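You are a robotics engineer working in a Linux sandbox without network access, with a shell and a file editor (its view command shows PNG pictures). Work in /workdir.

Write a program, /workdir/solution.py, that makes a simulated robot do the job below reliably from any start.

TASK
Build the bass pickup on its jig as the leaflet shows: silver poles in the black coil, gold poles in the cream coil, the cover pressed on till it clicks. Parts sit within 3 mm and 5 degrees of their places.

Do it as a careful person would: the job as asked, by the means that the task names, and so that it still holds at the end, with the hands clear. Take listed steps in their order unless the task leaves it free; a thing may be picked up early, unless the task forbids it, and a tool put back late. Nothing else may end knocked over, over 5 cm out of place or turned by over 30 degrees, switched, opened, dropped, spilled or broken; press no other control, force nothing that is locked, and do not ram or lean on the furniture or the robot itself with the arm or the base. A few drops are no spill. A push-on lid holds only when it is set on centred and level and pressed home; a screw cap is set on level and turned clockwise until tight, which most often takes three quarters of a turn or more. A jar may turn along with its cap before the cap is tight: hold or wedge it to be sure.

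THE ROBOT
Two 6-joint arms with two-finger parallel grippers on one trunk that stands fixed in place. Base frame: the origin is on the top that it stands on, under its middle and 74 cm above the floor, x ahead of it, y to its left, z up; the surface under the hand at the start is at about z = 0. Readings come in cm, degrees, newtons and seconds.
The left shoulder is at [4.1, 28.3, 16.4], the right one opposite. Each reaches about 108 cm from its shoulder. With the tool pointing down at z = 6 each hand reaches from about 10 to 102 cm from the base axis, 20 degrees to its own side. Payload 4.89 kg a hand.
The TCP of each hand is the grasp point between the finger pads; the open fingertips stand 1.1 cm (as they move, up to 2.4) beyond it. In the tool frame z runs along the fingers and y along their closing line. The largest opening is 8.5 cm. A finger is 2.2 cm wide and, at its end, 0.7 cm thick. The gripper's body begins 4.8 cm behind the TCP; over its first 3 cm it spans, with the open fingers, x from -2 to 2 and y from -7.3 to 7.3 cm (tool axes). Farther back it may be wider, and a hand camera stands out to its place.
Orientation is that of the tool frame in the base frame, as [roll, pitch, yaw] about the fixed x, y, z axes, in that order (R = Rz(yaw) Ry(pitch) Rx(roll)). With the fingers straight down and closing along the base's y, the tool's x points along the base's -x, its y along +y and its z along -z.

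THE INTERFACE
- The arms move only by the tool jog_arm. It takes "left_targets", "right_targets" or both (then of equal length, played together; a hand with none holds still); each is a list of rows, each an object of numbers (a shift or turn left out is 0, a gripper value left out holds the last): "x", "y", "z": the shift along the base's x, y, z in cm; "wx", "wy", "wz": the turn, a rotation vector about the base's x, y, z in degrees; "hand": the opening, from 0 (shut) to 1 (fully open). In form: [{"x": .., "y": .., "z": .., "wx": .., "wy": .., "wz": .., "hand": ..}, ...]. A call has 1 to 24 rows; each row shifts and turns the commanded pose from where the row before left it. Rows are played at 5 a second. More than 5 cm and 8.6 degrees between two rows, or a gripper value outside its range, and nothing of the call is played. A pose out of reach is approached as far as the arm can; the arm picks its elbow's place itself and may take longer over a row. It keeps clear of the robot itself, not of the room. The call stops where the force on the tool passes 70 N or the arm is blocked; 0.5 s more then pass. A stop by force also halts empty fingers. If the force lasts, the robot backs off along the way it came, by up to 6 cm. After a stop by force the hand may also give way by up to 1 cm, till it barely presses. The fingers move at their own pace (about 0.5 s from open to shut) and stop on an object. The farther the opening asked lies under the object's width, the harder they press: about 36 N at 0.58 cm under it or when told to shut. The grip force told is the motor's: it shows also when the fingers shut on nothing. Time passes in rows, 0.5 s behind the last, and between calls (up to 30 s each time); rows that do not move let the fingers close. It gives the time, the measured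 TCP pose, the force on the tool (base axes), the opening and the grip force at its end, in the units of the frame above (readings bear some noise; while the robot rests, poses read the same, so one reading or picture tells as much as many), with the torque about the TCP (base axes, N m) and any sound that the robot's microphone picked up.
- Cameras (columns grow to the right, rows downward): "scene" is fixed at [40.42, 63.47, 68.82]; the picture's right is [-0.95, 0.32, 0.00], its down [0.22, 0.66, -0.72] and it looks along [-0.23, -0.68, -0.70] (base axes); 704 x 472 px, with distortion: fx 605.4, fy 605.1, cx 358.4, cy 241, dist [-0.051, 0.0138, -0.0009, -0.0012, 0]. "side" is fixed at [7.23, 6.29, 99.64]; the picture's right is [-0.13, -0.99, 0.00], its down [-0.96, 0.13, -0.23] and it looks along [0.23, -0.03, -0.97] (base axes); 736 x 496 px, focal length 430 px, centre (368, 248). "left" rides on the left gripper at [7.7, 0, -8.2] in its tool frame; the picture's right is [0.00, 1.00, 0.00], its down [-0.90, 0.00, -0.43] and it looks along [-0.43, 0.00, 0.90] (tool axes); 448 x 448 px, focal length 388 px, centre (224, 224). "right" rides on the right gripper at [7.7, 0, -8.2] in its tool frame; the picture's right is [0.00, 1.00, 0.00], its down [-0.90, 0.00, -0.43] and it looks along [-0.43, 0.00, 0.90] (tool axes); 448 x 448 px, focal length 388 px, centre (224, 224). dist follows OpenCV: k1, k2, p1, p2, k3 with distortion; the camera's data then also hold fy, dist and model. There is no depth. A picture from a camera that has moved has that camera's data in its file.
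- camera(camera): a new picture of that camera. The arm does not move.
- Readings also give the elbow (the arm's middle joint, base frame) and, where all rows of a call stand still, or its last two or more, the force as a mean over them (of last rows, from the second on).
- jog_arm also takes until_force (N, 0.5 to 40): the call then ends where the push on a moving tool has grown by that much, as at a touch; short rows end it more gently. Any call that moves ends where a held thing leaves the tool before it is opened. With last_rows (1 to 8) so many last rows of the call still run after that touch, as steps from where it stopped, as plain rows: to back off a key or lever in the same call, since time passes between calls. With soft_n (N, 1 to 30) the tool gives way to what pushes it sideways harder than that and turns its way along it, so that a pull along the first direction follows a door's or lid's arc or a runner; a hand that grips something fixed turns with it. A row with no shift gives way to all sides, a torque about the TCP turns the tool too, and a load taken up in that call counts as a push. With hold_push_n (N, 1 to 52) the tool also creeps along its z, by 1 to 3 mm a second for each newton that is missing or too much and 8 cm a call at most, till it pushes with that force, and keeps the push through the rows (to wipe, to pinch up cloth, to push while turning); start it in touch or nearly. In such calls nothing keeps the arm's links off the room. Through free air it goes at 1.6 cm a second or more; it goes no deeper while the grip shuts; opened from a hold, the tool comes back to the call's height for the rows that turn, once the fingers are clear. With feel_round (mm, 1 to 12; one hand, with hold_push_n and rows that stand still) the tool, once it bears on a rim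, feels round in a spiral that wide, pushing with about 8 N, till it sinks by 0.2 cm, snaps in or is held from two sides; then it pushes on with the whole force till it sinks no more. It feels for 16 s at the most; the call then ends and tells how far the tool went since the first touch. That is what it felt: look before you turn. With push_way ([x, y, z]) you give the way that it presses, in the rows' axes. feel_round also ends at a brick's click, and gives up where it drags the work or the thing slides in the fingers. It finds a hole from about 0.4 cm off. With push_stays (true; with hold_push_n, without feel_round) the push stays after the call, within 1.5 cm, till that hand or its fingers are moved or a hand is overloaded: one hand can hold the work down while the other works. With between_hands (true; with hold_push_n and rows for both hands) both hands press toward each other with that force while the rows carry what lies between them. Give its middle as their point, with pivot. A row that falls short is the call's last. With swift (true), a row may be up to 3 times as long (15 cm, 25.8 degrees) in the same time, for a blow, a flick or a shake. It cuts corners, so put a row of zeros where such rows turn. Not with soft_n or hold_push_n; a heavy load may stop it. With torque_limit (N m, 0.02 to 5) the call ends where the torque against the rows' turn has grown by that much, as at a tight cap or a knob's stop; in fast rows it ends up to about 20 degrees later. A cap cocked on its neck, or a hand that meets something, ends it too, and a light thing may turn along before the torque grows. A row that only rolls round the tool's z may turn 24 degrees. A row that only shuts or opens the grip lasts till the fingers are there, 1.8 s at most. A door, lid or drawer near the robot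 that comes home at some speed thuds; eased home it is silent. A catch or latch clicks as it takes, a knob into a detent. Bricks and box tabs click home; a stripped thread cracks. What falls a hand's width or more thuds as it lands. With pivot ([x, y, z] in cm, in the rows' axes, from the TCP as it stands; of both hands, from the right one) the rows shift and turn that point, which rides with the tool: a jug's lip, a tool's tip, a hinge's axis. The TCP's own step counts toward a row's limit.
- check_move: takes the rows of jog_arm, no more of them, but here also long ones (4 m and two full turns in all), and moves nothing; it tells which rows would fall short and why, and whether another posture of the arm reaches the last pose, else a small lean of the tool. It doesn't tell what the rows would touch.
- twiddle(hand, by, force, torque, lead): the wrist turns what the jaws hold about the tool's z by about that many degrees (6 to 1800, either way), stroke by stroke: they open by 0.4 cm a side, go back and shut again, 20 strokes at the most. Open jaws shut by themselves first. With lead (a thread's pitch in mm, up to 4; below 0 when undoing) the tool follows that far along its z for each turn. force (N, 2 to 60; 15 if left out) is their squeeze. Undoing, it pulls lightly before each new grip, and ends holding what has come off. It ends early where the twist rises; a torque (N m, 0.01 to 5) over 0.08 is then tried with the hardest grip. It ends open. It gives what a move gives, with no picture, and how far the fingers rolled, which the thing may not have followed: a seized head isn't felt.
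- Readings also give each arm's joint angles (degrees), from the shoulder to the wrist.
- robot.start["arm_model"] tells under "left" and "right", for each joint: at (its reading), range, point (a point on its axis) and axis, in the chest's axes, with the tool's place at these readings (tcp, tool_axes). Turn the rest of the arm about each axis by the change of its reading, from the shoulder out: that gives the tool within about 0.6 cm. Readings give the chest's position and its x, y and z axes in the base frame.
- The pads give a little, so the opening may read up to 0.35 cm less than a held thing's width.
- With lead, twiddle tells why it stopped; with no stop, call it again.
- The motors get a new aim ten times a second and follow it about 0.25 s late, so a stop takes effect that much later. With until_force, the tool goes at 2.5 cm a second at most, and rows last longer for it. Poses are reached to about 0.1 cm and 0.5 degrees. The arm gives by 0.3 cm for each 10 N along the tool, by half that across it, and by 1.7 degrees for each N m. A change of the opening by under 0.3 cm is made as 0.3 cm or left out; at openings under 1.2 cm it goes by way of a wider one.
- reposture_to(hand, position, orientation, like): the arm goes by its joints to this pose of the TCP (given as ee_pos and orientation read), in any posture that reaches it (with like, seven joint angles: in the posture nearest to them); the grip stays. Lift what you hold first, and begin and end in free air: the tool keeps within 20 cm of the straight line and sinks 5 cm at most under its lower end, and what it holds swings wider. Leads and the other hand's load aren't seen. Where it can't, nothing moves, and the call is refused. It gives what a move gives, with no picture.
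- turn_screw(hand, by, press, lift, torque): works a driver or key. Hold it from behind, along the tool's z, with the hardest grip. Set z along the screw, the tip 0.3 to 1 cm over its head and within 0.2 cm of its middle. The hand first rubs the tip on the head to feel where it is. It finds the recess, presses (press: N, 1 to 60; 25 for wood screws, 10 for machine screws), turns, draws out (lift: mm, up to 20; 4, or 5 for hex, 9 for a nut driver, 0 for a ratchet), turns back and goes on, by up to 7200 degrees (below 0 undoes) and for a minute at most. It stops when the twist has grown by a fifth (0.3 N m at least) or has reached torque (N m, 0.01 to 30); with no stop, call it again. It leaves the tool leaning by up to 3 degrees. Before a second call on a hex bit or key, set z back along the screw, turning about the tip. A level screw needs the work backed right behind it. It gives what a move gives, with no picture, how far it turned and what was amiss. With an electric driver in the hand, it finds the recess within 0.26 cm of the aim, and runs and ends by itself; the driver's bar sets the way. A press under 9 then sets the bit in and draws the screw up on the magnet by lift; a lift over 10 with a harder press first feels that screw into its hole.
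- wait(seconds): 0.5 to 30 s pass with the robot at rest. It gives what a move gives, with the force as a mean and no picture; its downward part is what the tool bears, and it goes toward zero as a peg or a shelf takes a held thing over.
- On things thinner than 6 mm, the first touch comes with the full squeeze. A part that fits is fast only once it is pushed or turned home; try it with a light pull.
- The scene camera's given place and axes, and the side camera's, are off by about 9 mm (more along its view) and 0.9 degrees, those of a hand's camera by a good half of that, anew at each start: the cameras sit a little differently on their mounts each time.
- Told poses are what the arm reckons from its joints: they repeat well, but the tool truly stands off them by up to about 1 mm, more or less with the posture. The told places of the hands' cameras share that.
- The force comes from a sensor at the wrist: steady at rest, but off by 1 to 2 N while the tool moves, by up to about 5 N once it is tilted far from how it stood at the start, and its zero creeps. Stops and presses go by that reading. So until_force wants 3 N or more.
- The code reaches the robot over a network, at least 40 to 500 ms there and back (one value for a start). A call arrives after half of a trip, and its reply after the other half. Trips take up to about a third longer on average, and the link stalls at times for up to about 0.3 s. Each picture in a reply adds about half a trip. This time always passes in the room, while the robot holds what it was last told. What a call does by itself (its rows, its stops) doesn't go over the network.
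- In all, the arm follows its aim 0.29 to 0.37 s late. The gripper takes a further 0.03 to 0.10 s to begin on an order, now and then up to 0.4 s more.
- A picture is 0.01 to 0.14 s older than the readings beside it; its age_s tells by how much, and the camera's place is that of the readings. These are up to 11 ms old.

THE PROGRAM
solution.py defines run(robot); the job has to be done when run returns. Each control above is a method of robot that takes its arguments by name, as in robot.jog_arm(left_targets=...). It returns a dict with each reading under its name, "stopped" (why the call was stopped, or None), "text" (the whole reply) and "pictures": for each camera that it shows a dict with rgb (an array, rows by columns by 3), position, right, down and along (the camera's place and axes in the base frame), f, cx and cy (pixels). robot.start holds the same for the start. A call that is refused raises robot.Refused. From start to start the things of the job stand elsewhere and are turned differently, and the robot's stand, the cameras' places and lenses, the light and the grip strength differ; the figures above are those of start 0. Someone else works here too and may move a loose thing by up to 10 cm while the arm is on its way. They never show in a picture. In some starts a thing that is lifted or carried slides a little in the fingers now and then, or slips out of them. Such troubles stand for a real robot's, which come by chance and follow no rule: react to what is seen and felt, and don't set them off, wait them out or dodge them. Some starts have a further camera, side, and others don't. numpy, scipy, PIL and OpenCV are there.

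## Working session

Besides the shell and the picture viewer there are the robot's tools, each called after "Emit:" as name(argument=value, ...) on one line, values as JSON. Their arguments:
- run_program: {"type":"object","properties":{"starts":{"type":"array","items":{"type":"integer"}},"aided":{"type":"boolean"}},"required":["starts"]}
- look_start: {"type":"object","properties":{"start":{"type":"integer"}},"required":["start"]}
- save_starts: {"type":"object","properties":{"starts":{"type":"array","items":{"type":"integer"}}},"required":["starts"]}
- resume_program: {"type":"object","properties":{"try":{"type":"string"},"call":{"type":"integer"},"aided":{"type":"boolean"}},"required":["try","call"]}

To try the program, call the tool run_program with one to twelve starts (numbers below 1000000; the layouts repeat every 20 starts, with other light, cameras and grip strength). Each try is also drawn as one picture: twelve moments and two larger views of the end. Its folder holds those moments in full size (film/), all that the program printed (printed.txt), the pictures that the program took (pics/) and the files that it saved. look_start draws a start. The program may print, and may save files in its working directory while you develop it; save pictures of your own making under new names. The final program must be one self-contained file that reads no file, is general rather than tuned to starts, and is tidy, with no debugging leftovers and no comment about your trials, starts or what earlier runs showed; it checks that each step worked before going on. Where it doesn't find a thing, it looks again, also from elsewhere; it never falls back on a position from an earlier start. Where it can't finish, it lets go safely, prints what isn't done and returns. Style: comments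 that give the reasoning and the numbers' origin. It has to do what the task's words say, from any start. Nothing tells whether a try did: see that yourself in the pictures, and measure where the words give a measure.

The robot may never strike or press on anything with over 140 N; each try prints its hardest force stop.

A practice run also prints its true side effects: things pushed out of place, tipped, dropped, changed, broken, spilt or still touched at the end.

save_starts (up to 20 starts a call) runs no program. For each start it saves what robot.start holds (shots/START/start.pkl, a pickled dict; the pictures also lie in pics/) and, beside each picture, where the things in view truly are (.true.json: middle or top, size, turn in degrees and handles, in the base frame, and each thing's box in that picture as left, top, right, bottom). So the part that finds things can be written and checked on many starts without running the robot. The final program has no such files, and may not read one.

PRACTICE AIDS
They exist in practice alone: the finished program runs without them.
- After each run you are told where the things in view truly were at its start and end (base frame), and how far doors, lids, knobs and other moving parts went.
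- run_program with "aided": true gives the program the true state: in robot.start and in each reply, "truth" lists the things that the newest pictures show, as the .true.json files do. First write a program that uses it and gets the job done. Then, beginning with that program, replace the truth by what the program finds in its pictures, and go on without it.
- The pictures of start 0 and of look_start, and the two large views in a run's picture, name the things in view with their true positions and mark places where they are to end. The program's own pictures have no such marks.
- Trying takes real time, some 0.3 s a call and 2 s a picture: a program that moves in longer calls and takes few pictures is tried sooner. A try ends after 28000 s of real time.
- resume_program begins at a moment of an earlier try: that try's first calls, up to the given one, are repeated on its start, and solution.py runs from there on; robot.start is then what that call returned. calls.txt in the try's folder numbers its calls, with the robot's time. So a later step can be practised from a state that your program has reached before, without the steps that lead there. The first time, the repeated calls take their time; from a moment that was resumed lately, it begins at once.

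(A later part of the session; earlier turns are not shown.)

Emit:
run_program(starts=[11,12,13,18,3,6,8,10], aided=true)

```text
start 11: the program ran to its end; ended at 1246 s after 621 calls; force stops 0; side effects: none; picture: runs/015_start11/film.png
truly, at the start (base frame, cm): base plate middle [28.9, 21.4, 0.8], turned -44.0 degrees; bar magnet middle [32.1, 13.5, 1.3], turned -90.0 degrees; black coil middle [43.1, 25.4, 0.7], turned -56.0 degrees; silver pole piece middle [18.8, -17.1, 1.1], turned 87.0 degrees; silver pole piece middle [38.6, -1.5, 1.1], turned -64.0 degrees; silver pole piece middle [41.3, -5.3, 1.1], turned -12.0 degrees; silver pole piece middle [42.9, -2.4, 1.1], turned 17.0 degrees; cream coil middle [42.0, -13.1, 0.7], turned 171.0 degrees; gold pole piece middle [10.0, 8.4, 1.1], turned -168.0 degrees; gold pole piece middle [42.9, -19.5, 1.1], turned -2.0 degrees; gold pole piece middle [27.9, -31.0, 1.1], turned 84.0 degrees; gold pole piece middle [22.2, -21.4, 1.1], turned 82.0 degrees; bass cover middle [15.7, -7.7, 1.1], turned 159.0 degrees; leaflet middle [61.4, -9.3, 13.3], turned -95.0 degrees; magnet rest middle [32.1, 13.5, 0.5], turned -90.0 degrees; switch tip middle [39.3, 36.5, 1.6], turned -90.0 degrees
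truly, at the end (base frame, cm): base plate middle [29.8, -2.0, 3.2], turned -90.0 degrees; bar magnet middle [29.9, -2.0, 2.9], turned -90.0 degrees; black coil middle [28.7, -2.1, 3.9], turned -90.0 degrees; silver pole piece middle [28.7, 0.8, 3.7], turned -49.0 degrees; silver pole piece middle [28.7, -1.1, 3.7], turned -7.0 degrees; silver pole piece middle [28.7, -4.9, 3.7], turned 47.0 degrees; silver pole piece middle [28.7, -3.0, 3.7], turned 76.0 degrees; cream coil middle [31.1, -2.1, 3.9], turned -90.0 degrees; gold pole piece middle [31.1, 0.8, 3.7], turned -45.0 degrees; gold pole piece middle [31.1, -4.9, 3.7], turned 73.0 degrees; gold pole piece middle [31.1, -3.0, 3.7], turned 171.0 degrees; gold pole piece middle [31.1, -1.1, 3.7], turned 169.0 degrees; bass cover middle [29.8, -2.0, 3.7], turned 91.0 degrees; control knob middle [47.8, 45.3, 1.0], turned -90.0 degrees; pickup cover middle [39.3, 45.3, 0.9], turned -86.0 degrees; switch tip middle [39.3, 36.5, 1.6], turned -90.0 degrees
Setback: the silver pole was dropped on purpose.
Setback: the silver pole isn't where it was.
Setback: the silver pole was dropped on purpose.
Setback: the gold pole was dropped on purpose.
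The pickup is built and its cover has clicked.
pictures 120 cpu 157

start 12: the program ran to its end; ended at 1212 s after 639 calls; force stops 0; side effects: none; picture: runs/015_start12/film.png
truly, at the start (base frame, cm): base plate middle [34.4, 29.1, 1.9], turned -122.0 degrees; bar magnet middle [31.7, 27.0, 1.3], turned -94.0 degrees; black coil middle [22.6, 31.6, 0.7], turned 12.0 degrees; silver pole piece middle [17.8, 23.7, 1.1], turned 12.0 degrees; silver pole piece middle [6.8, 7.6, 1.1], turned -18.0 degrees; silver pole piece middle [13.1, -2.7, 1.1], turned 173.0 degrees; silver pole piece middle [17.0, 1.3, 1.1], turned 100.0 degrees; cream coil middle [34.0, 0.7, 0.7], turned 70.0 degrees; gold pole piece middle [38.4, 18.4, 1.1], turned -55.0 degrees; gold pole piece middle [33.9, -10.4, 1.1], turned -145.0 degrees; gold pole piece middle [37.0, -13.8, 1.1], turned 87.0 degrees; gold pole piece middle [17.1, -1.6, 1.1], turned 46.0 degrees; bass cover middle [0.5, -11.2, 1.1], turned 3.0 degrees; control knob middle [42.8, 55.3, 1.0], turned -90.0 degrees; switch tip middle [34.3, 46.5, 1.6], turned -90.0 degrees; leaflet middle [54.7, 13.9, 13.3], turned -98.0 degrees
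truly, at the end (base frame, cm): base plate middle [24.8, 8.0, 3.2], turned 90.0 degrees; black coil middle [23.6, 8.1, 3.9], turned -90.0 degrees; silver pole piece middle [23.6, 5.2, 3.7], turned -66.0 degrees; silver pole piece middle [23.6, 10.9, 3.7], turned -115.0 degrees; silver pole piece middle [23.6, 7.1, 3.7], turned 37.0 degrees; silver pole piece middle [23.6, 9.0, 3.7], turned -116.0 degrees; cream coil middle [26.0, 8.1, 3.9], turned 90.0 degrees; gold pole piece middle [26.0, 7.1, 3.7], turned -130.0 degrees; gold pole piece middle [26.0, 9.0, 3.7], turned -80.0 degrees; gold pole piece middle [26.0, 10.9, 3.7], turned 145.0 degrees; gold pole piece middle [26.0, 5.2, 3.7], turned 75.0 degrees; bass cover middle [24.8, 8.0, 3.7], turned 90.0 degrees; switch tip middle [34.3, 46.5, 1.6], turned -90.0 degrees; control knob middle [42.8, 55.3, 1.0], turned -90.0 degrees; knurled nut middle [30.3, 46.5, 1.8], turned -90.0 degrees; peg board middle [28.3, 46.5, 1.0], turned -90.0 degrees
Setback: the silver pole was dropped on purpose.
Setback: the silver pole was dropped on purpose.
Setback: the silver pole was dropped on purpose.
Setback: the silver pole isn't where it was.
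The pickup is built and its cover has clicked.
pictures 121 cpu 152

start 13: the program ran to its end; ended at 922 s after 575 calls; force stops 0; side effects: none; picture: runs/015_start13/film.png
truly, at the start (base frame, cm): base plate middle [42.4, 8.3, 2.1], turned -115.0 degrees; bar magnet middle [33.3, 17.1, 1.3], turned -76.0 degrees; black coil middle [38.5, 28.9, 0.7], turned 85.0 degrees; silver pole piece middle [33.5, -8.1, 1.1], turned 167.0 degrees; silver pole piece middle [42.0, -15.0, 1.1], turned -86.0 degrees; silver pole piece middle [48.2, -16.1, 1.1], turned 89.0 degrees; silver pole piece middle [39.9, -2.4, 1.1], turned 132.0 degrees; cream coil middle [40.9, 5.2, 0.7], turned -99.0 degrees; gold pole piece middle [19.9, 1.3, 1.1], turned 138.0 degrees; gold pole piece middle [20.4, -9.8, 1.1], turned -27.0 degrees; gold pole piece middle [22.7, 15.6, 1.1], turned 57.0 degrees; gold pole piece middle [43.3, -5.7, 1.1], turned -48.0 degrees; bass cover middle [36.3, -16.2, 1.1], turned -87.0 degrees; leaflet middle [61.5, -5.8, 13.3], turned -93.0 degrees; switch tip middle [39.3, 41.5, 1.6], turned -90.0 degrees; magnet rest middle [33.3, 17.1, 0.5], turned -76.0 degrees
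truly, at the end (base frame, cm): base plate middle [29.8, 3.0, 3.2], turned -90.0 degrees; bar magnet middle [29.8, 3.0, 2.9], turned -90.0 degrees; black coil middle [28.5, 3.0, 3.9], turned -90.0 degrees; silver pole piece middle [28.5, 2.0, 3.7], turned -83.0 degrees; silver pole piece middle [28.5, 0.1, 3.7], turned -14.0 degrees; silver pole piece middle [28.6, 3.9, 3.7], turned -14.0 degrees; silver pole piece middle [28.6, 5.8, 3.7], turned -74.0 degrees; cream coil middle [30.9, 3.0, 3.9], turned -90.0 degrees; gold pole piece middle [30.9, 3.9, 3.7], turned 108.0 degrees; gold pole piece middle [30.9, 2.0, 3.7], turned 16.0 degrees; gold pole piece middle [30.9, 0.1, 3.7], turned -17.0 degrees; gold pole piece middle [30.9, 5.9, 3.7], turned 12.0 degrees; bass cover middle [29.8, 3.0, 3.7], turned -90.0 degrees; switch tip middle [39.3, 41.5, 1.6], turned -90.0 degrees; control knob middle [47.8, 50.3, 1.0], turned -90.0 degrees; knurled nut middle [35.3, 41.5, 1.8], turned -90.0 degrees
Setback: the silver pole was dropped on purpose.
Setback: the silver pole was dropped on purpose.
Setback: the silver pole was dropped on purpose.
The pickup is built and its cover has clicked.
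pictures 113 cpu 130

start 18: the program ran to its end; ended at 2064 s after 979 calls; force stops 0; side effects: none; picture: runs/015_start18/film.png
truly, at the start (base frame, cm): base plate middle [32.7, 24.0, 0.8], turned 12.0 degrees; bar magnet middle [23.5, 15.9, 1.3], turned -98.0 degrees; black coil middle [2.0, 16.8, 0.7], turned 53.0 degrees; silver pole piece middle [7.9, -1.1, 1.1], turned 59.0 degrees; silver pole piece middle [27.8, -0.1, 1.1], turned -7.0 degrees; silver pole piece middle [29.7, -20.6, 1.1], turned 156.0 degrees; silver pole piece middle [35.9, -22.7, 1.1], turned -140.0 degrees; cream coil middle [36.0, 5.6, 0.7], turned 59.0 degrees; gold pole piece middle [-4.6, -12.2, 1.1], turned -104.0 degrees; gold pole piece middle [9.7, -10.5, 1.1], turned -155.0 degrees; gold pole piece middle [26.9, 8.0, 1.1], turned -88.0 degrees; bass cover middle [29.0, -9.9, 1.1], turned 82.0 degrees; leaflet middle [52.1, 1.7, 13.3], turned -87.0 degrees; magnet rest middle [23.5, 15.9, 0.5], turned -98.0 degrees; switch tip middle [29.3, 41.5, 1.6], turned -90.0 degrees; pole rack middle [18.3, -14.5, 0.7], turned -90.0 degrees
truly, at the end (base frame, cm): base plate middle [19.8, 3.0, 3.2], turned -90.0 degrees; bar magnet middle [19.8, 3.0, 2.9], turned -90.0 degrees; black coil middle [18.6, 3.1, 3.9], turned 90.0 degrees; silver pole piece middle [21.4, 3.6, 5.0], turned 59.0 degrees; cream coil middle [21.1, 3.1, 3.9], turned 90.0 degrees; gold pole piece middle [-4.6, -12.2, 1.1], turned -104.0 degrees; gold pole piece middle [9.7, -10.5, 1.1], turned -155.0 degrees; gold pole piece middle [11.0, 17.4, 1.1], turned 25.0 degrees; gold pole piece middle [26.9, 8.0, 1.1], turned -88.0 degrees; bass cover middle [29.0, -9.9, 1.1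], turned 82.0 degrees; control knob middle [37.8, 50.3, 1.0], turned -90.0 degrees; control knob middle [37.8, 55.9, 1.0], turned -90.0 degrees; switch tip middle [29.3, 41.5, 1.6], turned -90.0 degrees; pickup cover middle [29.3, 50.3, 0.9], turned -86.0 degrees; control knob middle [37.8, 61.5, 1.0], turned -90.0 degrees; knurled nut middle [25.3, 41.5, 1.8], turned -90.0 degrees
Setback: the black coil isn't where it was.
Setback: the silver pole was dropped on purpose.
Setback: the silver pole was dropped on purpose.
Setback: the silver pole was dropped on purpose.
Setback: the silver pole doesn't go in.
Setback: the silver pole doesn't go in.
Setback: something is in the silver pole's way.
Setback: something is in the silver pole's way.
Setback: something is in the silver pole's way.
Setback: the silver pole doesn't go in.
Setback: the silver pole isn't where it was.
Setback: the gold pole isn't where it was.
Setback: the gold pole isn't where it was.
Setback: the gold pole isn't where it was.
Stopped: no silver pole was found that can be taken. Not done: silver pole, gold pole, cover.
pictures 207 cpu 337

start 3: the program ran to its end; ended at 1279 s after 646 calls; force stops 0; side effects: none; picture: runs/015_start3/film.png
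truly, at the start (base frame, cm): base plate middle [38.1, 15.3, 2.0], turned -12.0 degrees; bar magnet middle [35.9, 11.8, 1.3], turned -89.0 degrees; black coil middle [40.2, -1.1, 0.7], turned -106.0 degrees; silver pole piece middle [14.4, 6.1, 1.1], turned -41.0 degrees; silver pole piece middle [44.3, -29.2, 1.1], turned 67.0 degrees; silver pole piece middle [20.1, -9.7, 1.1], turned -137.0 degrees; silver pole piece middle [37.1, -23.6, 1.1], turned 137.0 degrees; cream coil middle [38.3, -12.8, 0.7], turned 84.0 degrees; gold pole piece middle [43.9, -9.7, 1.1], turned -34.0 degrees; gold pole piece middle [15.5, -5.9, 1.1], turned 89.0 degrees; gold pole piece middle [23.8, -9.8, 1.1], turned 45.0 degrees; gold pole piece middle [7.2, -9.8, 1.1], turned 131.0 degrees; bass cover middle [13.4, -19.8, 1.1], turned 103.0 degrees; leaflet middle [61.1, -4.8, 13.3], turned -91.0 degrees; magnet rest middle [35.9, 11.8, 0.5], turned -89.0 degrees; pole rack middle [28.3, -19.5, 0.7], turned -90.0 degrees
truly, at the end (base frame, cm): base plate middle [29.8, -2.0, 3.2], turned -90.0 degrees; bar magnet middle [29.7, -1.9, 2.9], turned -90.0 degrees; black coil middle [28.6, -2.0, 3.9], turned -90.0 degrees; silver pole piece middle [28.6, 0.9, 3.7], turned -12.0 degrees; silver pole piece middle [28.5, -1.0, 3.7], turned 164.0 degrees; silver pole piece middle [28.6, -2.9, 3.7], turned -96.0 degrees; silver pole piece middle [28.5, -4.8, 3.7], turned -146.0 degrees; cream coil middle [31.0, -2.0, 3.9], turned 90.0 degrees; gold pole piece middle [31.0, -4.9, 3.7], turned 22.0 degrees; gold pole piece middle [31.0, -3.0, 3.7], turned 118.0 degrees; gold pole piece middle [31.0, -1.0, 3.7], turned -77.0 degrees; gold pole piece middle [31.0, 0.9, 3.7], turned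 136.0 degrees; bass cover middle [29.8, -2.0, 3.7], turned 90.0 degrees; control knob middle [47.8, 45.3, 1.0], turned -90.0 degrees; switch tip middle [39.3, 36.5, 1.6], turned -90.0 degrees; knurled nut middle [35.3, 36.5, 1.8], turned -90.0 degrees
Setback: the silver pole was dropped on purpose.
Setback: the silver pole isn't where it was.
Setback: the gold pole was dropped on purpose.
Setback: the gold pole was dropped on purpose.
Setback: the gold pole isn't where it was.
The pickup is built and its cover has clicked.
pictures 124 cpu 161

start 6: the program ran to its end; ended at 867 s after 546 calls; force stops 0; side effects: none; picture: runs/015_start6/film.png
truly, at the start (base frame, cm): base plate middle [37.2, 20.9, 2.0], turned -56.0 degrees; bar magnet middle [41.9, 21.4, 1.3], turned -69.0 degrees; black coil middle [20.5, 18.9, 0.7], turned 21.0 degrees; silver pole piece middle [15.7, 7.5, 1.1], turned 111.0 degrees; silver pole piece middle [23.8, -25.0, 1.1], turned 34.0 degrees; silver pole piece middle [12.2, -1.2, 1.1], turned -65.0 degrees; silver pole piece middle [42.1, -0.9, 1.1], turned -178.0 degrees; cream coil middle [34.2, 7.5, 0.7], turned -57.0 degrees; gold pole piece middle [15.3, -12.9, 1.1], turned 5.0 degrees; gold pole piece middle [9.5, -7.3, 1.1], turned -67.0 degrees; gold pole piece middle [30.5, -23.1, 1.1], turned 98.0 degrees; gold pole piece middle [31.6, -19.2, 1.1], turned 82.0 degrees; bass cover middle [38.5, -10.5, 1.1], turned -100.0 degrees; leaflet middle [57.8, 10.6, 13.3], turned -91.0 degrees; magnet rest middle [41.9, 21.4, 0.5], turned -69.0 degrees; plate rest middle [34.4, 18.6, 0.7], turned -69.0 degrees
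truly, at the end (base frame, cm): base plate middle [24.8, 8.0, 3.2], turned -90.0 degrees; bar magnet middle [24.8, 7.9, 2.9], turned -90.0 degrees; black coil middle [23.6, 8.0, 3.9], turned -90.0 degrees; silver pole piece middle [23.6, 10.8, 3.7], turned -33.0 degrees; silver pole piece middle [23.6, 7.0, 3.7], turned 107.0 degrees; silver pole piece middle [23.6, 8.9, 3.7], turned -15.0 degrees; silver pole piece middle [23.6, 5.1, 3.7], turned -118.0 degrees; cream coil middle [26.0, 8.0, 3.9], turned -90.0 degrees; gold pole piece middle [26.0, 10.8, 3.7], turned 161.0 degrees; bass cover middle [24.8, 8.0, 3.7], turned -90.0 degrees; peg board middle [28.3, 46.5, 1.0], turned -90.0 degrees; magnet rest middle [41.9, 21.4, 0.5], turned -69.0 degrees; thumb nut middle [20.6, -69.0, 15.8], turned -90.0 degrees; leaflet middle [57.7, -75.0, 13.3], turned -90.0 degrees; leaflet middle [57.8, 10.6, 13.3], turned -91.0 degrees; bare pickup middle [22.8, 55.3, 0.9], turned -95.0 degrees
Setback: the silver pole was dropped on purpose.
Setback: the silver pole was dropped on purpose.
Setback: the silver pole was dropped on purpose.
The pickup is built and its cover has clicked.
pictures 107 cpu 110

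start 8: the program ran to its end; ended at 1177 s after 594 calls; force stops 0; side effects: none; picture: runs/015_start8/film.png
truly, at the start (base frame, cm): base plate middle [43.4, 24.1, 0.8], turned -96.0 degrees; bar magnet middle [39.8, 15.6, 1.3], turned -126.0 degrees; black coil middle [13.3, 0.8, 0.7], turned 127.0 degrees; silver pole piece middle [38.8, 2.6, 1.1], turned 23.0 degrees; silver pole piece middle [35.8, 6.9, 1.1], turned 176.0 degrees; silver pole piece middle [14.8, -9.8, 1.1], turned -148.0 degrees; cream coil middle [37.1, -6.8, 0.7], turned -67.0 degrees; gold pole piece middle [38.9, -14.1, 1.1], turned -157.0 degrees; gold pole piece middle [47.7, -5.1, 1.1], turned 60.0 degrees; gold pole piece middle [20.4, -4.3, 1.1], turned -111.0 degrees; gold pole piece middle [21.2, 5.9, 1.1], turned 71.0 degrees; bass cover middle [25.8, -33.4, 1.1], turned 168.0 degrees; leaflet middle [61.7, -4.7, 13.3], turned -89.0 degrees; magnet rest middle [39.8, 15.6, 0.5], turned -126.0 degrees; plate rest middle [33.3, 20.2, 0.7], turned -126.0 degrees; switch tip middle [39.3, 36.5, 1.6], turned -90.0 degrees
truly, at the end (base frame, cm): base plate middle [29.8, -2.0, 3.2], turned -90.0 degrees; bar magnet middle [29.8, -2.0, 2.9], turned 90.0 degrees; black coil middle [28.6, -1.9, 3.9], turned 90.0 degrees; silver pole piece middle [28.6, 0.9, 3.7], turned 164.0 degrees; silver pole piece middle [28.5, -2.9, 3.7], turned 46.0 degrees; silver pole piece middle [28.6, -1.0, 3.7], turned 106.0 degrees; silver pole piece middle [28.5, -4.8, 3.7], turned -104.0 degrees; cream coil middle [31.0, -1.9, 3.9], turned -90.0 degrees; gold pole piece middle [30.9, -2.9, 3.7], turned -79.0 degrees; gold pole piece middle [31.0, -1.0, 3.7], turned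 119.0 degrees; gold pole piece middle [30.9, -4.8, 3.7], turned -69.0 degrees; gold pole piece middle [31.0, 0.9, 3.7], turned 23.0 degrees; bass cover middle [29.8, -2.0, 3.7], turned -90.0 degrees; control knob middle [47.8, 45.3, 1.0], turned -90.0 degrees; control knob middle [47.8, 50.9, 1.0], turned -90.0 degrees; pickup cover middle [39.3, 45.3, 0.9], turned -86.0 degrees
Setback: the silver pole was dropped on purpose.
Setback: the silver pole was dropped on purpose.
Setback: the silver pole was dropped on purpose.
The pickup is built and its cover has clicked.
pictures 115 cpu 139

start 10: the program ran to its end; ended at 2745 s after 1468 calls; force stops 0; side effects: bp rest was pushed out of place; picture: runs/015_start10/film.png
truly, at the start (base frame, cm): base plate middle [16.0, 30.1, 1.9], turned 142.0 degrees; bar magnet middle [33.5, 25.3, 1.3], turned -109.0 degrees; black coil middle [22.0, 5.2, 0.7], turned -56.0 degrees; silver pole piece middle [19.2, -1.5, 1.1], turned -66.0 degrees; silver pole piece middle [28.8, 21.6, 1.1], turned -54.0 degrees; silver pole piece middle [39.7, 4.9, 1.1], turned 63.0 degrees; silver pole piece middle [17.0, -10.9, 1.1], turned -136.0 degrees; cream coil middle [43.7, 16.9, 0.7], turned -135.0 degrees; gold pole piece middle [13.4, 8.4, 1.1], turned 74.0 degrees; gold pole piece middle [23.7, -18.9, 1.1], turned -1.0 degrees; gold pole piece middle [13.2, 0.5, 1.1], turned -105.0 degrees; gold pole piece middle [42.3, 8.0, 1.1], turned -169.0 degrees; bass cover middle [43.3, -24.7, 1.1], turned 95.0 degrees; leaflet middle [61.0, 9.1, 13.3], turned -85.0 degrees; magnet rest middle [33.5, 25.3, 0.5], turned -109.0 degrees; leaflet middle [62.7, -75.0, 13.3], turned -90.0 degrees
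truly, at the end (base frame, cm): base plate middle [29.8, 8.0, 3.2], turned 90.0 degrees; bar magnet middle [29.8, 7.9, 2.9], turned 90.0 degrees; black coil middle [28.6, 7.9, 3.9], turned -90.0 degrees; silver pole piece middle [28.6, 7.0, 3.7], turned -45.0 degrees; silver pole piece middle [28.5, 10.8, 3.7], turned -13.0 degrees; silver pole piece middle [28.6, 5.1, 3.7], turned 28.0 degrees; silver pole piece middle [28.6, 8.9, 3.7], turned 13.0 degrees; cream coil middle [30.9, 7.9, 3.9], turned 90.0 degrees; gold pole piece middle [30.9, 8.9, 3.7], turned 44.0 degrees; gold pole piece middle [30.9, 7.0, 3.7], turned 59.0 degrees; gold pole piece middle [30.9, 5.1, 3.7], turned -61.0 degrees; gold pole piece middle [30.9, 10.8, 3.7], turned 131.0 degrees; bass cover middle [29.8, 8.0, 3.7], turned 90.0 degrees; switch tip middle [39.3, 46.5, 1.6], turned -90.0 degrees; knurled nut middle [35.3, 46.5, 1.8], turned -90.0 degrees; control knob middle [47.8, 55.3, 1.0], turned -90.0 degrees
Setback: the silver pole was dropped on purpose.
Setback: the silver pole was dropped on purpose.
Setback: the silver pole isn't where it was.
Setback: the silver pole doesn't go in.
Setback: the silver pole doesn't go in.
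Setback: the silver pole was dropped on purpose.
Setback: the silver pole doesn't go in.
Setback: the silver pole doesn't go in.
Setback: the silver pole doesn't go in.
Setback: the silver pole doesn't go in.
Setback: the silver pole doesn't go in.
Setback: the silver pole doesn't go in.
Setback: the silver pole doesn't go in.
Setback: the silver pole doesn't go in.
Setback: the silver pole doesn't go in.
Setback: the silver pole doesn't go in.
Setback: the silver pole doesn't go in.
Setback: the silver pole doesn't go in.
Setback: the silver pole isn't where it was.
The pickup is built and its cover has clicked.
pictures 234 cpu 293
```

```bash
cd /workdir; for s in 18 10; do echo "=== $s"; awk '/DROP/{f=1} f' runs/015_start$s/notes.txt | grep -v -E "^#[0-9]+ (jig|base|error|held|gap|press)" | grep -v "False False" | cut -c1-220 | head -85; done
```

```text
=== 18
#55 DROP silver pole [ 28.6 -18.6  10. ]
#55 SETBACK the silver pole was dropped on purpose
#58 bar 0 0.27 [ 30.6 -26.2   0.6] True False [-0.1  -0.03  0.38]
#58 bar 1.3 0.37 [ 10.8 -12.5   2. ] True False [0.17 0.06 0.36]
#58 stock [('cover', [29.0, -9.9, 0.0], 0), ('silver pole', [35.9, -22.7, 0.0], 0), ('silver pole', [30.8, -27.2, 0.5], 90)]
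#58 plan right silver pole [ 7.9 -1.1  0. ] tilt 0 cost 0.16 lean 34 1.2 bench 0.95
#59 close silver pole silver pole 1.0 [-0.01 -0.01 0.00 | 0.0 0.0 0.0] [1.74 1.84 2.04]
#60 close silver pole silver pole 0.67 [0.04 -0.02 0.00 | -0.0 0.0 0.0] [1.77 1.86 2.05]
#60 put down silver pole 0 34.0 [30.6  1.2  3.5]
#63 bar 0 0.15 [21.9 -1.1  0.6] False True [ 0.96  0.2  -0.23]
#63 stock [('cover', [28.9, -9.9, 0.0], 0), ('gold pole', [26.9, 8.0, 0.0], 0), ('silver pole', [29.9, -0.1, 0.0], 0)]
#63 plan right silver pole [ 35.9 -22.7   0. ] tilt 0 cost -0.73 lean 0 1.2 seat 0.95
#64 close silver pole silver pole 0.97 [0.03 0.03 0.00 | -0.0 -0.0 0.0] [0.94 0.92 0.93]
#65 close silver pole silver pole 0.9 [0.04 0.02 0.00 | -0.0 0.0 0.0] [0.78 0.75 0.72]
#65 DROP silver pole [21.1 -2.   9.9]
#65 SETBACK the silver pole was dropped on purpose
#68 bar 0 0.16 [23.2 -2.1  0.6] False True [ 0.63  0.26 -0.41]
#68 bar 0 0.13 [19.8 -2.4  0.6] False True [0.92 0.15 0.22]
#68 stock [('cover', [28.9, -10.0, 0.0], 0), ('gold pole', [26.9, 7.9, 0.0], 0), ('silver pole', [29.9, -0.2, 0.0], 0), ('gold pole', [9.5, -10.5, 0.0], 0), ('silver pole', [22.8, -4.2, 1.0], 0)]
#68 plan right silver pole [29.9 -0.2  0. ] tilt 0 cost -0.60 lean 0 1.2 seat 0.95
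#69 close silver pole silver pole 0.93 [0.01 0.04 0.00 | 0.0 0.0 0.0] [0.95 0.94 0.96]
#70 close silver pole silver pole 1.0 [0.05 0.03 0.00 | -0.0 0.0 0.0] [0.88 0.83 0.8 ]
#70 DROP silver pole [18.5  1.8  9.9]
#70 SETBACK the silver pole was dropped on purpose
#71 seated? silver pole None 1.0 [0.   0.   0.21] [-0.00 0.00 -0.21 | -0.0 -0.0 0.0]
#71 bear 0.49 [-2.3 -1.4  7.9]
#74 bar 0 0.18 [23.3 -2.7  0.6] False True [ 0.75  0.3  -0.57]
#74 bar 0 0.15 [19.3 -2.9  0.6] False True [ 0.74  0.22 -0.47]
#74 bar 0 0.14 [18.8  0.5  0.6] True False [-0.11 -0.04 -0.28]
#74 bar 4.5 0.33 [19.3  1.9  5.2] True False [-0.13 -0.05  0.46]
#74 bar 4.5 0.34 [19.2  1.8  5.2] True False [-0.12 -0.04  0.45]
#74 bar 1.0 0.26 [23.7 17.4  1.6] False True [ 0.88  0.35 -0.5 ]
#74 bar 1.0 0.25 [23.7 17.4  1.6] False True [ 0.85  0.34 -0.5 ]
#74 stock [('cover', [28.9, -10.0, 0.0], 0), ('gold pole', [26.9, 7.9, 0.0], 0), ('silver pole', [22.7, -4.2, 1.0], 0), ('silver pole', [18.2, 1.9, 5.0], 90), ('gold pole', [24.8, 17.3, 1.5], 90)]
#74 plan left silver pole [22.7 -4.2  1. ] tilt 0 cost -0.49 lean 0 1.2 seat 0.95
#75 close silver pole silver pole 1.0 [0.04 0.07 0.00 | 0.0 0.0 0.0] [1.03 1.02 1.02]
#76 close silver pole silver pole 1.0 [0.03 -0.04 0.00 | 0.0 0.0 -0.0] [0.81 0.76 0.71]
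#77 set 2.23 let go 0.43 [-2.2  0.9  8.8]
#77 felt 1.39 [-4.1 -0.4  8.7] [-0.50 -0.64 -1.82 | 0.6 -0.1 0.0]
#78 set 2.18 let go 0.43 [-3.1 -0.2  8.2]
#78 felt 1.36 [-1.6  1.3  8.9] [-0.51 -0.21 -1.80 | 0.3 -0.5 0.1]
#78 SETBACK the silver pole doesn't go in
#78 put down silver pole 0 0.18308797207870953 [30.   3.   3.9]
#81 bar 4.5 0.33 [19.3  2.4  5.2] True False [-0.08 -0.03  0.59]
#81 bar 4.5 0.32 [19.3  2.4  5.2] True False [-0.08 -0.03  0.59]
#81 stock [('gold pole', [26.9, 8.0, 0.0], 0), ('silver pole', [30.0, 2.6, 0.0], 0), ('silver pole', [20.4, 2.3, 5.0], 90)]
#81 plan left silver pole [30.   2.6  0. ] tilt 0 cost -0.61 lean 0 1.2 seat 0.95
#82 close silver pole silver pole 0.93 [-0.03 -0.01 0.00 | 0.0 0.0 -0.0] [0.98 0.96 0.95]
#83 close silver pole silver pole 1.0 [0.06 -0.04 0.00 | 0.0 0.0 0.0] [1.08 1.03 0.98]
#84 set 2.3 let go 0.39 [-1.7 -0.9  8.3]
#84 felt 1.41 [-1.7  1.5 10.3] [-0.32 -0.51 -1.80 | 1.8 -0.7 0.3]
#85 set 2.09 let go 0.39 [-3.5 -3.   8. ]
#85 felt 1.39 [-1.6  1.4  8.9] [-0.47 -0.33 -1.78 | -0.8 -0.1 -0.0]
#85 SETBACK the silver pole doesn't go in
#85 put down silver pole 0 0.10937186309379854 [30.1  3.1  4. ]
#88 bar 0 0.15 [22.3  1.4  0.6] False True [ 1.1   0.27 -0.68]
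#88 bar 4.5 0.33 [19.3  2.5  5.2] True False [-0.05 -0.    0.64]
#88 bar 4.5 0.32 [19.3  2.5  5.2] True False [-0.05 -0.    0.63]
#88 stock [('gold pole', [26.8, 8.0, 0.0], 0), ('silver pole', [30.0, 2.4, 0.0], 0), ('silver pole', [20.4, 2.3, 5.0], 90)]
#88 plan left silver pole [30.   2.4  0. ] tilt 0 cost -0.61 lean 0 1.2 seat 0.95
#89 close silver pole silver pole 0.97 [0.00 0.01 0.00 | 0.0 0.0 0.0] [1.04 1.02 1.01]
#90 close silver pole silver pole 1.0 [0.00 -0.00 0.00 | 0.0 0.0 0.0] [1.07 1.03 0.97]
#90 SETBACK something is in the silver pole's way
#90 put down silver pole 0 0.0 [30.   3.   3.8]
#93 bar 4.5 0.34 [19.3  2.5  5.2] True False [-0.09 -0.03  0.63]
#93 bar 4.5 0.33 [19.3  2.5  5.2] True False [-0.09 -0.03  0.63]
#93 bar 2.2 0.31 [ 29.9 -14.6   2.8] True False [ 0.16 -0.09 -0.37]
#93 stock [('gold pole', [26.8, 8.0, 0.0], 0), ('silver pole', [30.0, 2.9, 0.0], 0), ('silver pole', [20.4, 2.3, 5.0], 90), ('silver pole', [28.8, -14.6, 2.6], 90)]
#93 plan left silver pole [30.   2.9  0. ] tilt 0 cost -0.62 lean 0 1.2 seat 0.95
#94 close silver pole silver pole 0.97 [0.01 -0.00 -0.00 | 0.0 0.0 0.0] [1.11 1.09 1.08]
#95 close silver pole silver pole 1.0 [-0.00 0.01 0.00 | 0.0 0.0 0.0] [1.06 1.01 0.96]
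#95 SETBACK something is in the silver pole's way
#95 put down silver pole 0 0.0 [30.   2.9  3.9]
#98 bar 0 0.22 [23.1 13.4  0.6] False True [ 0.66  0.18 -0.59]
#98 bar 4.5 0.35 [19.3  2.5  5.2] True False [-0.08 -0.03  0.64]
#98 bar 4.5 0.33 [19.3  2.5  5.2] True False [-0.08 -0.03  0.63]
#98 stock [('gold pole', [26.8, 8.1, 0.0], 0), ('silver pole', [30.0, 2.9, 0.0], 0), ('silver pole', [20.4, 2.3, 5.0], 90)]
#98 plan left silver pole [30.   2.9  0. ] tilt 0 cost -0.61 lean 0 1.2 seat 0.95
#99 close silver pole silver pole 0.9 [0.03 -0.02 0.00 | 0.0 0.0 0.0] [1.17 1.15 1.14]
#100 close silver pole silver pole 0.97 [0.01 -0.03 0.00 | 0.0 0.0 0.0] [1.11 1.06 1.  ]
#100 SETBACK something is in the silver pole's way
#100 put down silver pole 0 0.0 [30.   2.9  3.9]
#103 bar 4.5 0.34 [19.3  2.5  5.2] True False [-0.08 -0.03  0.62]
#103 bar 4.5 0.33 [19.4  2.4  5.2] True False [-0.07 -0.02  0.59]
#103 stock [('gold pole', [26.8, 8.0, 0.0], 0), ('silver pole', [30.1, 3.0, 0.0], 0), ('silver pole', [20.4, 2.3, 5.0], 90)]
=== 10
#49 DROP silver pole [28.7  6.9  9.8]
#49 SETBACK the silver pole was dropped on purpose
#50 seated? silver pole None 0.67 [0.   0.   0.19] [0.00 -0.00 -0.19 | 0.0 0.0 0.0]
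#50 bear 0.55 [-1.4 -2.2  7.9]
#53 bar 0 0.15 [33.3  1.6  0.6] False True [ 0.64  0.25 -0.05]
#53 bar 0 0.15 [33.2 14.   0.6] False True [ 0.69  0.29 -0.26]
#53 bar 0 0.13 [29.  13.   0.6] False True [ 1.1   0.26 -0.55]
#53 bar 4.5 0.47 [28.2  8.1  5.2] True False [-0.07 -0.02  0.39]
#53 bar 4.5 0.46 [28.2  8.1  5.2] True False [-0.07 -0.02  0.39]
#53 stock [('silver pole', [19.1, -1.6, 0.0], 0), ('silver pole', [27.7, 7.1, 5.0], 90)]
#53 plan left silver pole [13.4  8.4  0. ] tilt 0 cost -0.65 lean 0 1.2 seat 0.95
#54 close silver pole gold pole 1.0 [0.04 0.01 0.00 | 0.0 0.0 0.0] [1.72 1.36 0.34]
#54 plan right silver pole [ 17.  -10.9   0. ] tilt 0 cost -0.66 lean 0 1.2 seat 0.95
#55 close silver pole silver pole 1.0 [-0.06 -0.05 -0.00 | -0.0 0.0 -0.0] [1.08 1.08 1.13]
#56 close silver pole silver pole 1.0 [0.06 0.05 0.00 | 0.0 -0.0 0.0] [0.74 0.7  0.69]
#56 DROP silver pole [23.4 -1.1 10.6]
#56 SETBACK the silver pole was dropped on purpose
#59 bar 0 0.38 [22.1 -1.   0.6] True False [-0.11 -0.03  0.37]
#59 bar 0 0.16 [28.3 11.2  0.6] False True [ 0.64  0.23 -0.62]
#59 bar 0 0.12 [28.2  4.7  0.6] False True [ 1.04  0.32 -0.63]
#59 bar 2.6 0.25 [28.8  8.4  3.3] True False [-0.13 -0.04  0.24]
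#59 bar 4.5 0.36 [28.3  8.2  5.2] True False [-0.12 -0.04  0.39]
#59 bar 4.5 0.36 [28.3  8.2  5.2] True False [-0.12 -0.04  0.4 ]
#59 stock [('silver pole', [19.2, -1.5, 0.0], 0), ('gold pole', [13.4, 8.4, 0.0], 0), ('gold pole', [13.2, 0.5, 0.0], 0), ('silver pole', [22.0, -2.1, 0.5], 90), ('silver pole', [27.9, 7.2, 5.0], 90)]
#59 no plan silver pole [-5.2 -3.   0. ] [0, 0]
#59 plan right silver pole [ -5.4 -13.3   0. ] tilt 0 cost -0.68 lean 0 1.2 seat 0.95
#60 close silver pole silver pole 0.59 [-0.30 -0.20 -0.00 | 0.0 -0.0 -0.0] [0.58 0.52 0.46]
#60 SETBACK the silver pole isn't where it was
#63 stock []
#63 plan right silver pole [19.2 -1.5  0. ] tilt 0 cost -0.61 lean 0 1.2 seat 0.95
#64 close silver pole silver pole 1.0 [-0.04 -0.00 0.00 | -0.0 0.0 0.0] [1.24 1.27 1.35]
#65 close silver pole silver pole 0.97 [0.02 0.02 0.00 | -0.0 0.0 0.0] [0.8  0.79 0.8 ]
#66 set 0.86 let go 0.46 [-0.5 -1.7  7.8]
#66 felt 0.84 [-1.2 -1.6  8.2] [0.08 -0.14 -1.30 | -0.9 -0.4 0.2]
#67 set 0.87 let go 0.46 [-0.8 -1.5  8.3]
#67 felt 0.85 [ 1.9 -1.3  7.4] [-0.26 0.24 -1.31 | 0.5 0.7 0.3]
#67 SETBACK the silver pole doesn't go in
#67 put down silver pole 0 0.036373790194232924 [21.   6.   3.9]
#70 bar 0 0.46 [22.  -1.1  0.6] True False [-0.08 -0.02  0.28]
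#70 bar 0 0.17 [29.9 12.9  0.6] False True [ 0.94  0.21 -0.46]
#70 bar 0 0.17 [27.9  7.7  0.6] False True [ 1.05  0.26 -0.45]
#70 bar 0 0.17 [30.4  3.9  0.6] False True [ 0.56  0.14 -0.36]
#70 bar 0 0.15 [29.4  3.5  0.6] False True [ 1.03  0.27 -0.68]
#70 bar 0 0.13 [32.1  3.6  0.6] False True [ 0.68  0.19 -0.24]
#70 bar 4.5 0.45 [28.   8.2  5.1] True False [-0.12 -0.04  0.37]
#70 bar 4.5 0.46 [28.   8.2  5.1] True False [-0.13 -0.04  0.4 ]
#70 stock [('silver pole', [20.9, 5.7, 0.0], 0), ('gold pole', [13.2, 0.5, 0.0], 0), ('gold pole', [13.4, 8.4, 0.0], 0), ('silver pole', [21.9, -2.2, 0.5], 90), ('silver pole', [27.4, 7.3, 5.0], 90)]
#70 plan left silver pole [20.9  5.7  0. ] tilt 0 cost -0.63 lean 0 1.2 seat 0.95
#71 close silver pole silver pole 1.0 [-0.01 0.04 -0.00 | 0.0 -0.0 -0.0] [1.12 1.12 1.15]
#72 close silver pole silver pole 0.97 [0.02 -0.01 0.00 | 0.0 0.0 -0.0] [0.68 0.64 0.59]
#73 set 0.88 let go 0.46 [-1.9  1.   9.2]
#73 felt 0.87 [0.1 0.4 8.4] [0.01 -0.11 -1.33 | -0.7 0.0 -0.4]
#74 set 0.86 let go 0.47 [-2.   1.4  9.2]
#74 felt 0.82 [-1.3  0.4  8.7] [-0.22 0.15 -1.28 | 0.6 1.0 -0.0]
#74 SETBACK the silver pole doesn't go in
#74 put down silver pole 0 0.2146980098546294 [21.1  6.   3.9]
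#77 bar 0 0.43 [22.  -1.1  0.6] True False [-0.11 -0.04  0.54]
#77 bar 0 0.26 [28.9  7.3  0.6] True False [-0.02  0.02  0.02]
#77 bar 0 0.16 [33.4  1.5  0.6] False True [0.58 0.22 0.19]
#77 bar 0 0.13 [29.5 13.4  0.6] False True [ 0.87  0.23 -0.23]
#77 bar 0 0.13 [33.4 13.4  0.6] False True [0.58 0.23 0.13]
#77 bar 0 0.13 [32.2 12.9  0.6] False True [ 0.84  0.2  -0.05]
#77 bar 0.9 0.26 [28.7  7.5  1.6] True False [-0.01  0.03  0.03]
#77 bar 2.6 0.27 [28.5  7.9  3.2] True False [-0.03 -0.01  0.25]
#77 bar 3.2 0.31 [28.3  8.   3.8] True False [-0.06 -0.02  0.36]
#77 bar 4.5 0.48 [28.   8.2  5.1] True False [-0.1  -0.03  0.5 ]
#77 bar 4.5 0.48 [28.   8.2  5.1] True False [-0.1  -0.03  0.5 ]
#77 stock [('silver pole', [20.9, 6.1, 0.0], 0), ('gold pole', [13.4, 8.4, 0.0], 0), ('gold pole', [13.2, 0.5, 0.0], 0), ('silver pole', [21.8, -2.2, 0.5], 90), ('silver pole', [27.5, 7.2, 5.0], 90)]
#77 plan left silver pole [20.9  6.1  0. ] tilt 0 cost -0.64 lean 0 1.2 seat 0.95
#78 close silver pole silver pole 0.9 [0.02 -0.01 -0.00 | -0.0 -0.0 -0.0] [1.12 1.12 1.15]
#79 close silver pole silver pole 1.0 [0.04 -0.04 0.00 | 0.0 0.0 0.0] [0.61 0.56 0.51]
#79 DROP silver pole [24.8  6.7 10.5]
#79 SETBACK the silver pole was dropped on purpose
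#82 bar 0 0.4 [22.  -1.1  0.6] True False [-0.13 -0.05  0.6 ]
#82 bar 0 0.15 [33.6 14.1  0.6] False True [ 0.56  0.14 -0.28]
#82 bar 0 0.13 [29.9  2.8  0.6] False True [ 0.8   0.18 -0.48]
#82 bar 0 0.13 [28.  12.3  0.6] False True [ 1.05  0.25 -0.51]
#82 bar 0 0.13 [33.2  3.5  0.6] False True [ 0.59  0.2  -0.01]
#82 bar 0 0.13 [29.7 12.9  0.6] False True [ 1.1   0.24 -0.47]
#82 bar 0 0.12 [31.9 12.6  0.6] False True [ 0.75  0.18 -0.11]
#82 bar 4.5 0.5 [28.   8.2  5.1] True False [-0.06 -0.02  0.36]
#82 bar 4.5 0.49 [28.1  8.2  5.1] True False [-0.05 -0.01  0.32]
#82 stock [('gold pole', [13.2, 0.5, 0.0], 0), ('gold pole', [13.4, 8.4, 0.0], 0), ('silver pole', [21.9, -2.2, 0.5], 90), ('silver pole', [26.3, 8.7, 0.9], 0), ('silver pole', [27.5, 7.2, 5.0], 90)]
#82 plan left silver pole [26.3  8.7  0.9] tilt 0 cost 0.06 lean 12 1.2 seat 0.95
#83 close silver pole silver pole 0.96 [0.04 0.00 -0.00 | -0.0 -0.0 0.0] [0.8  0.71 0.66]
```

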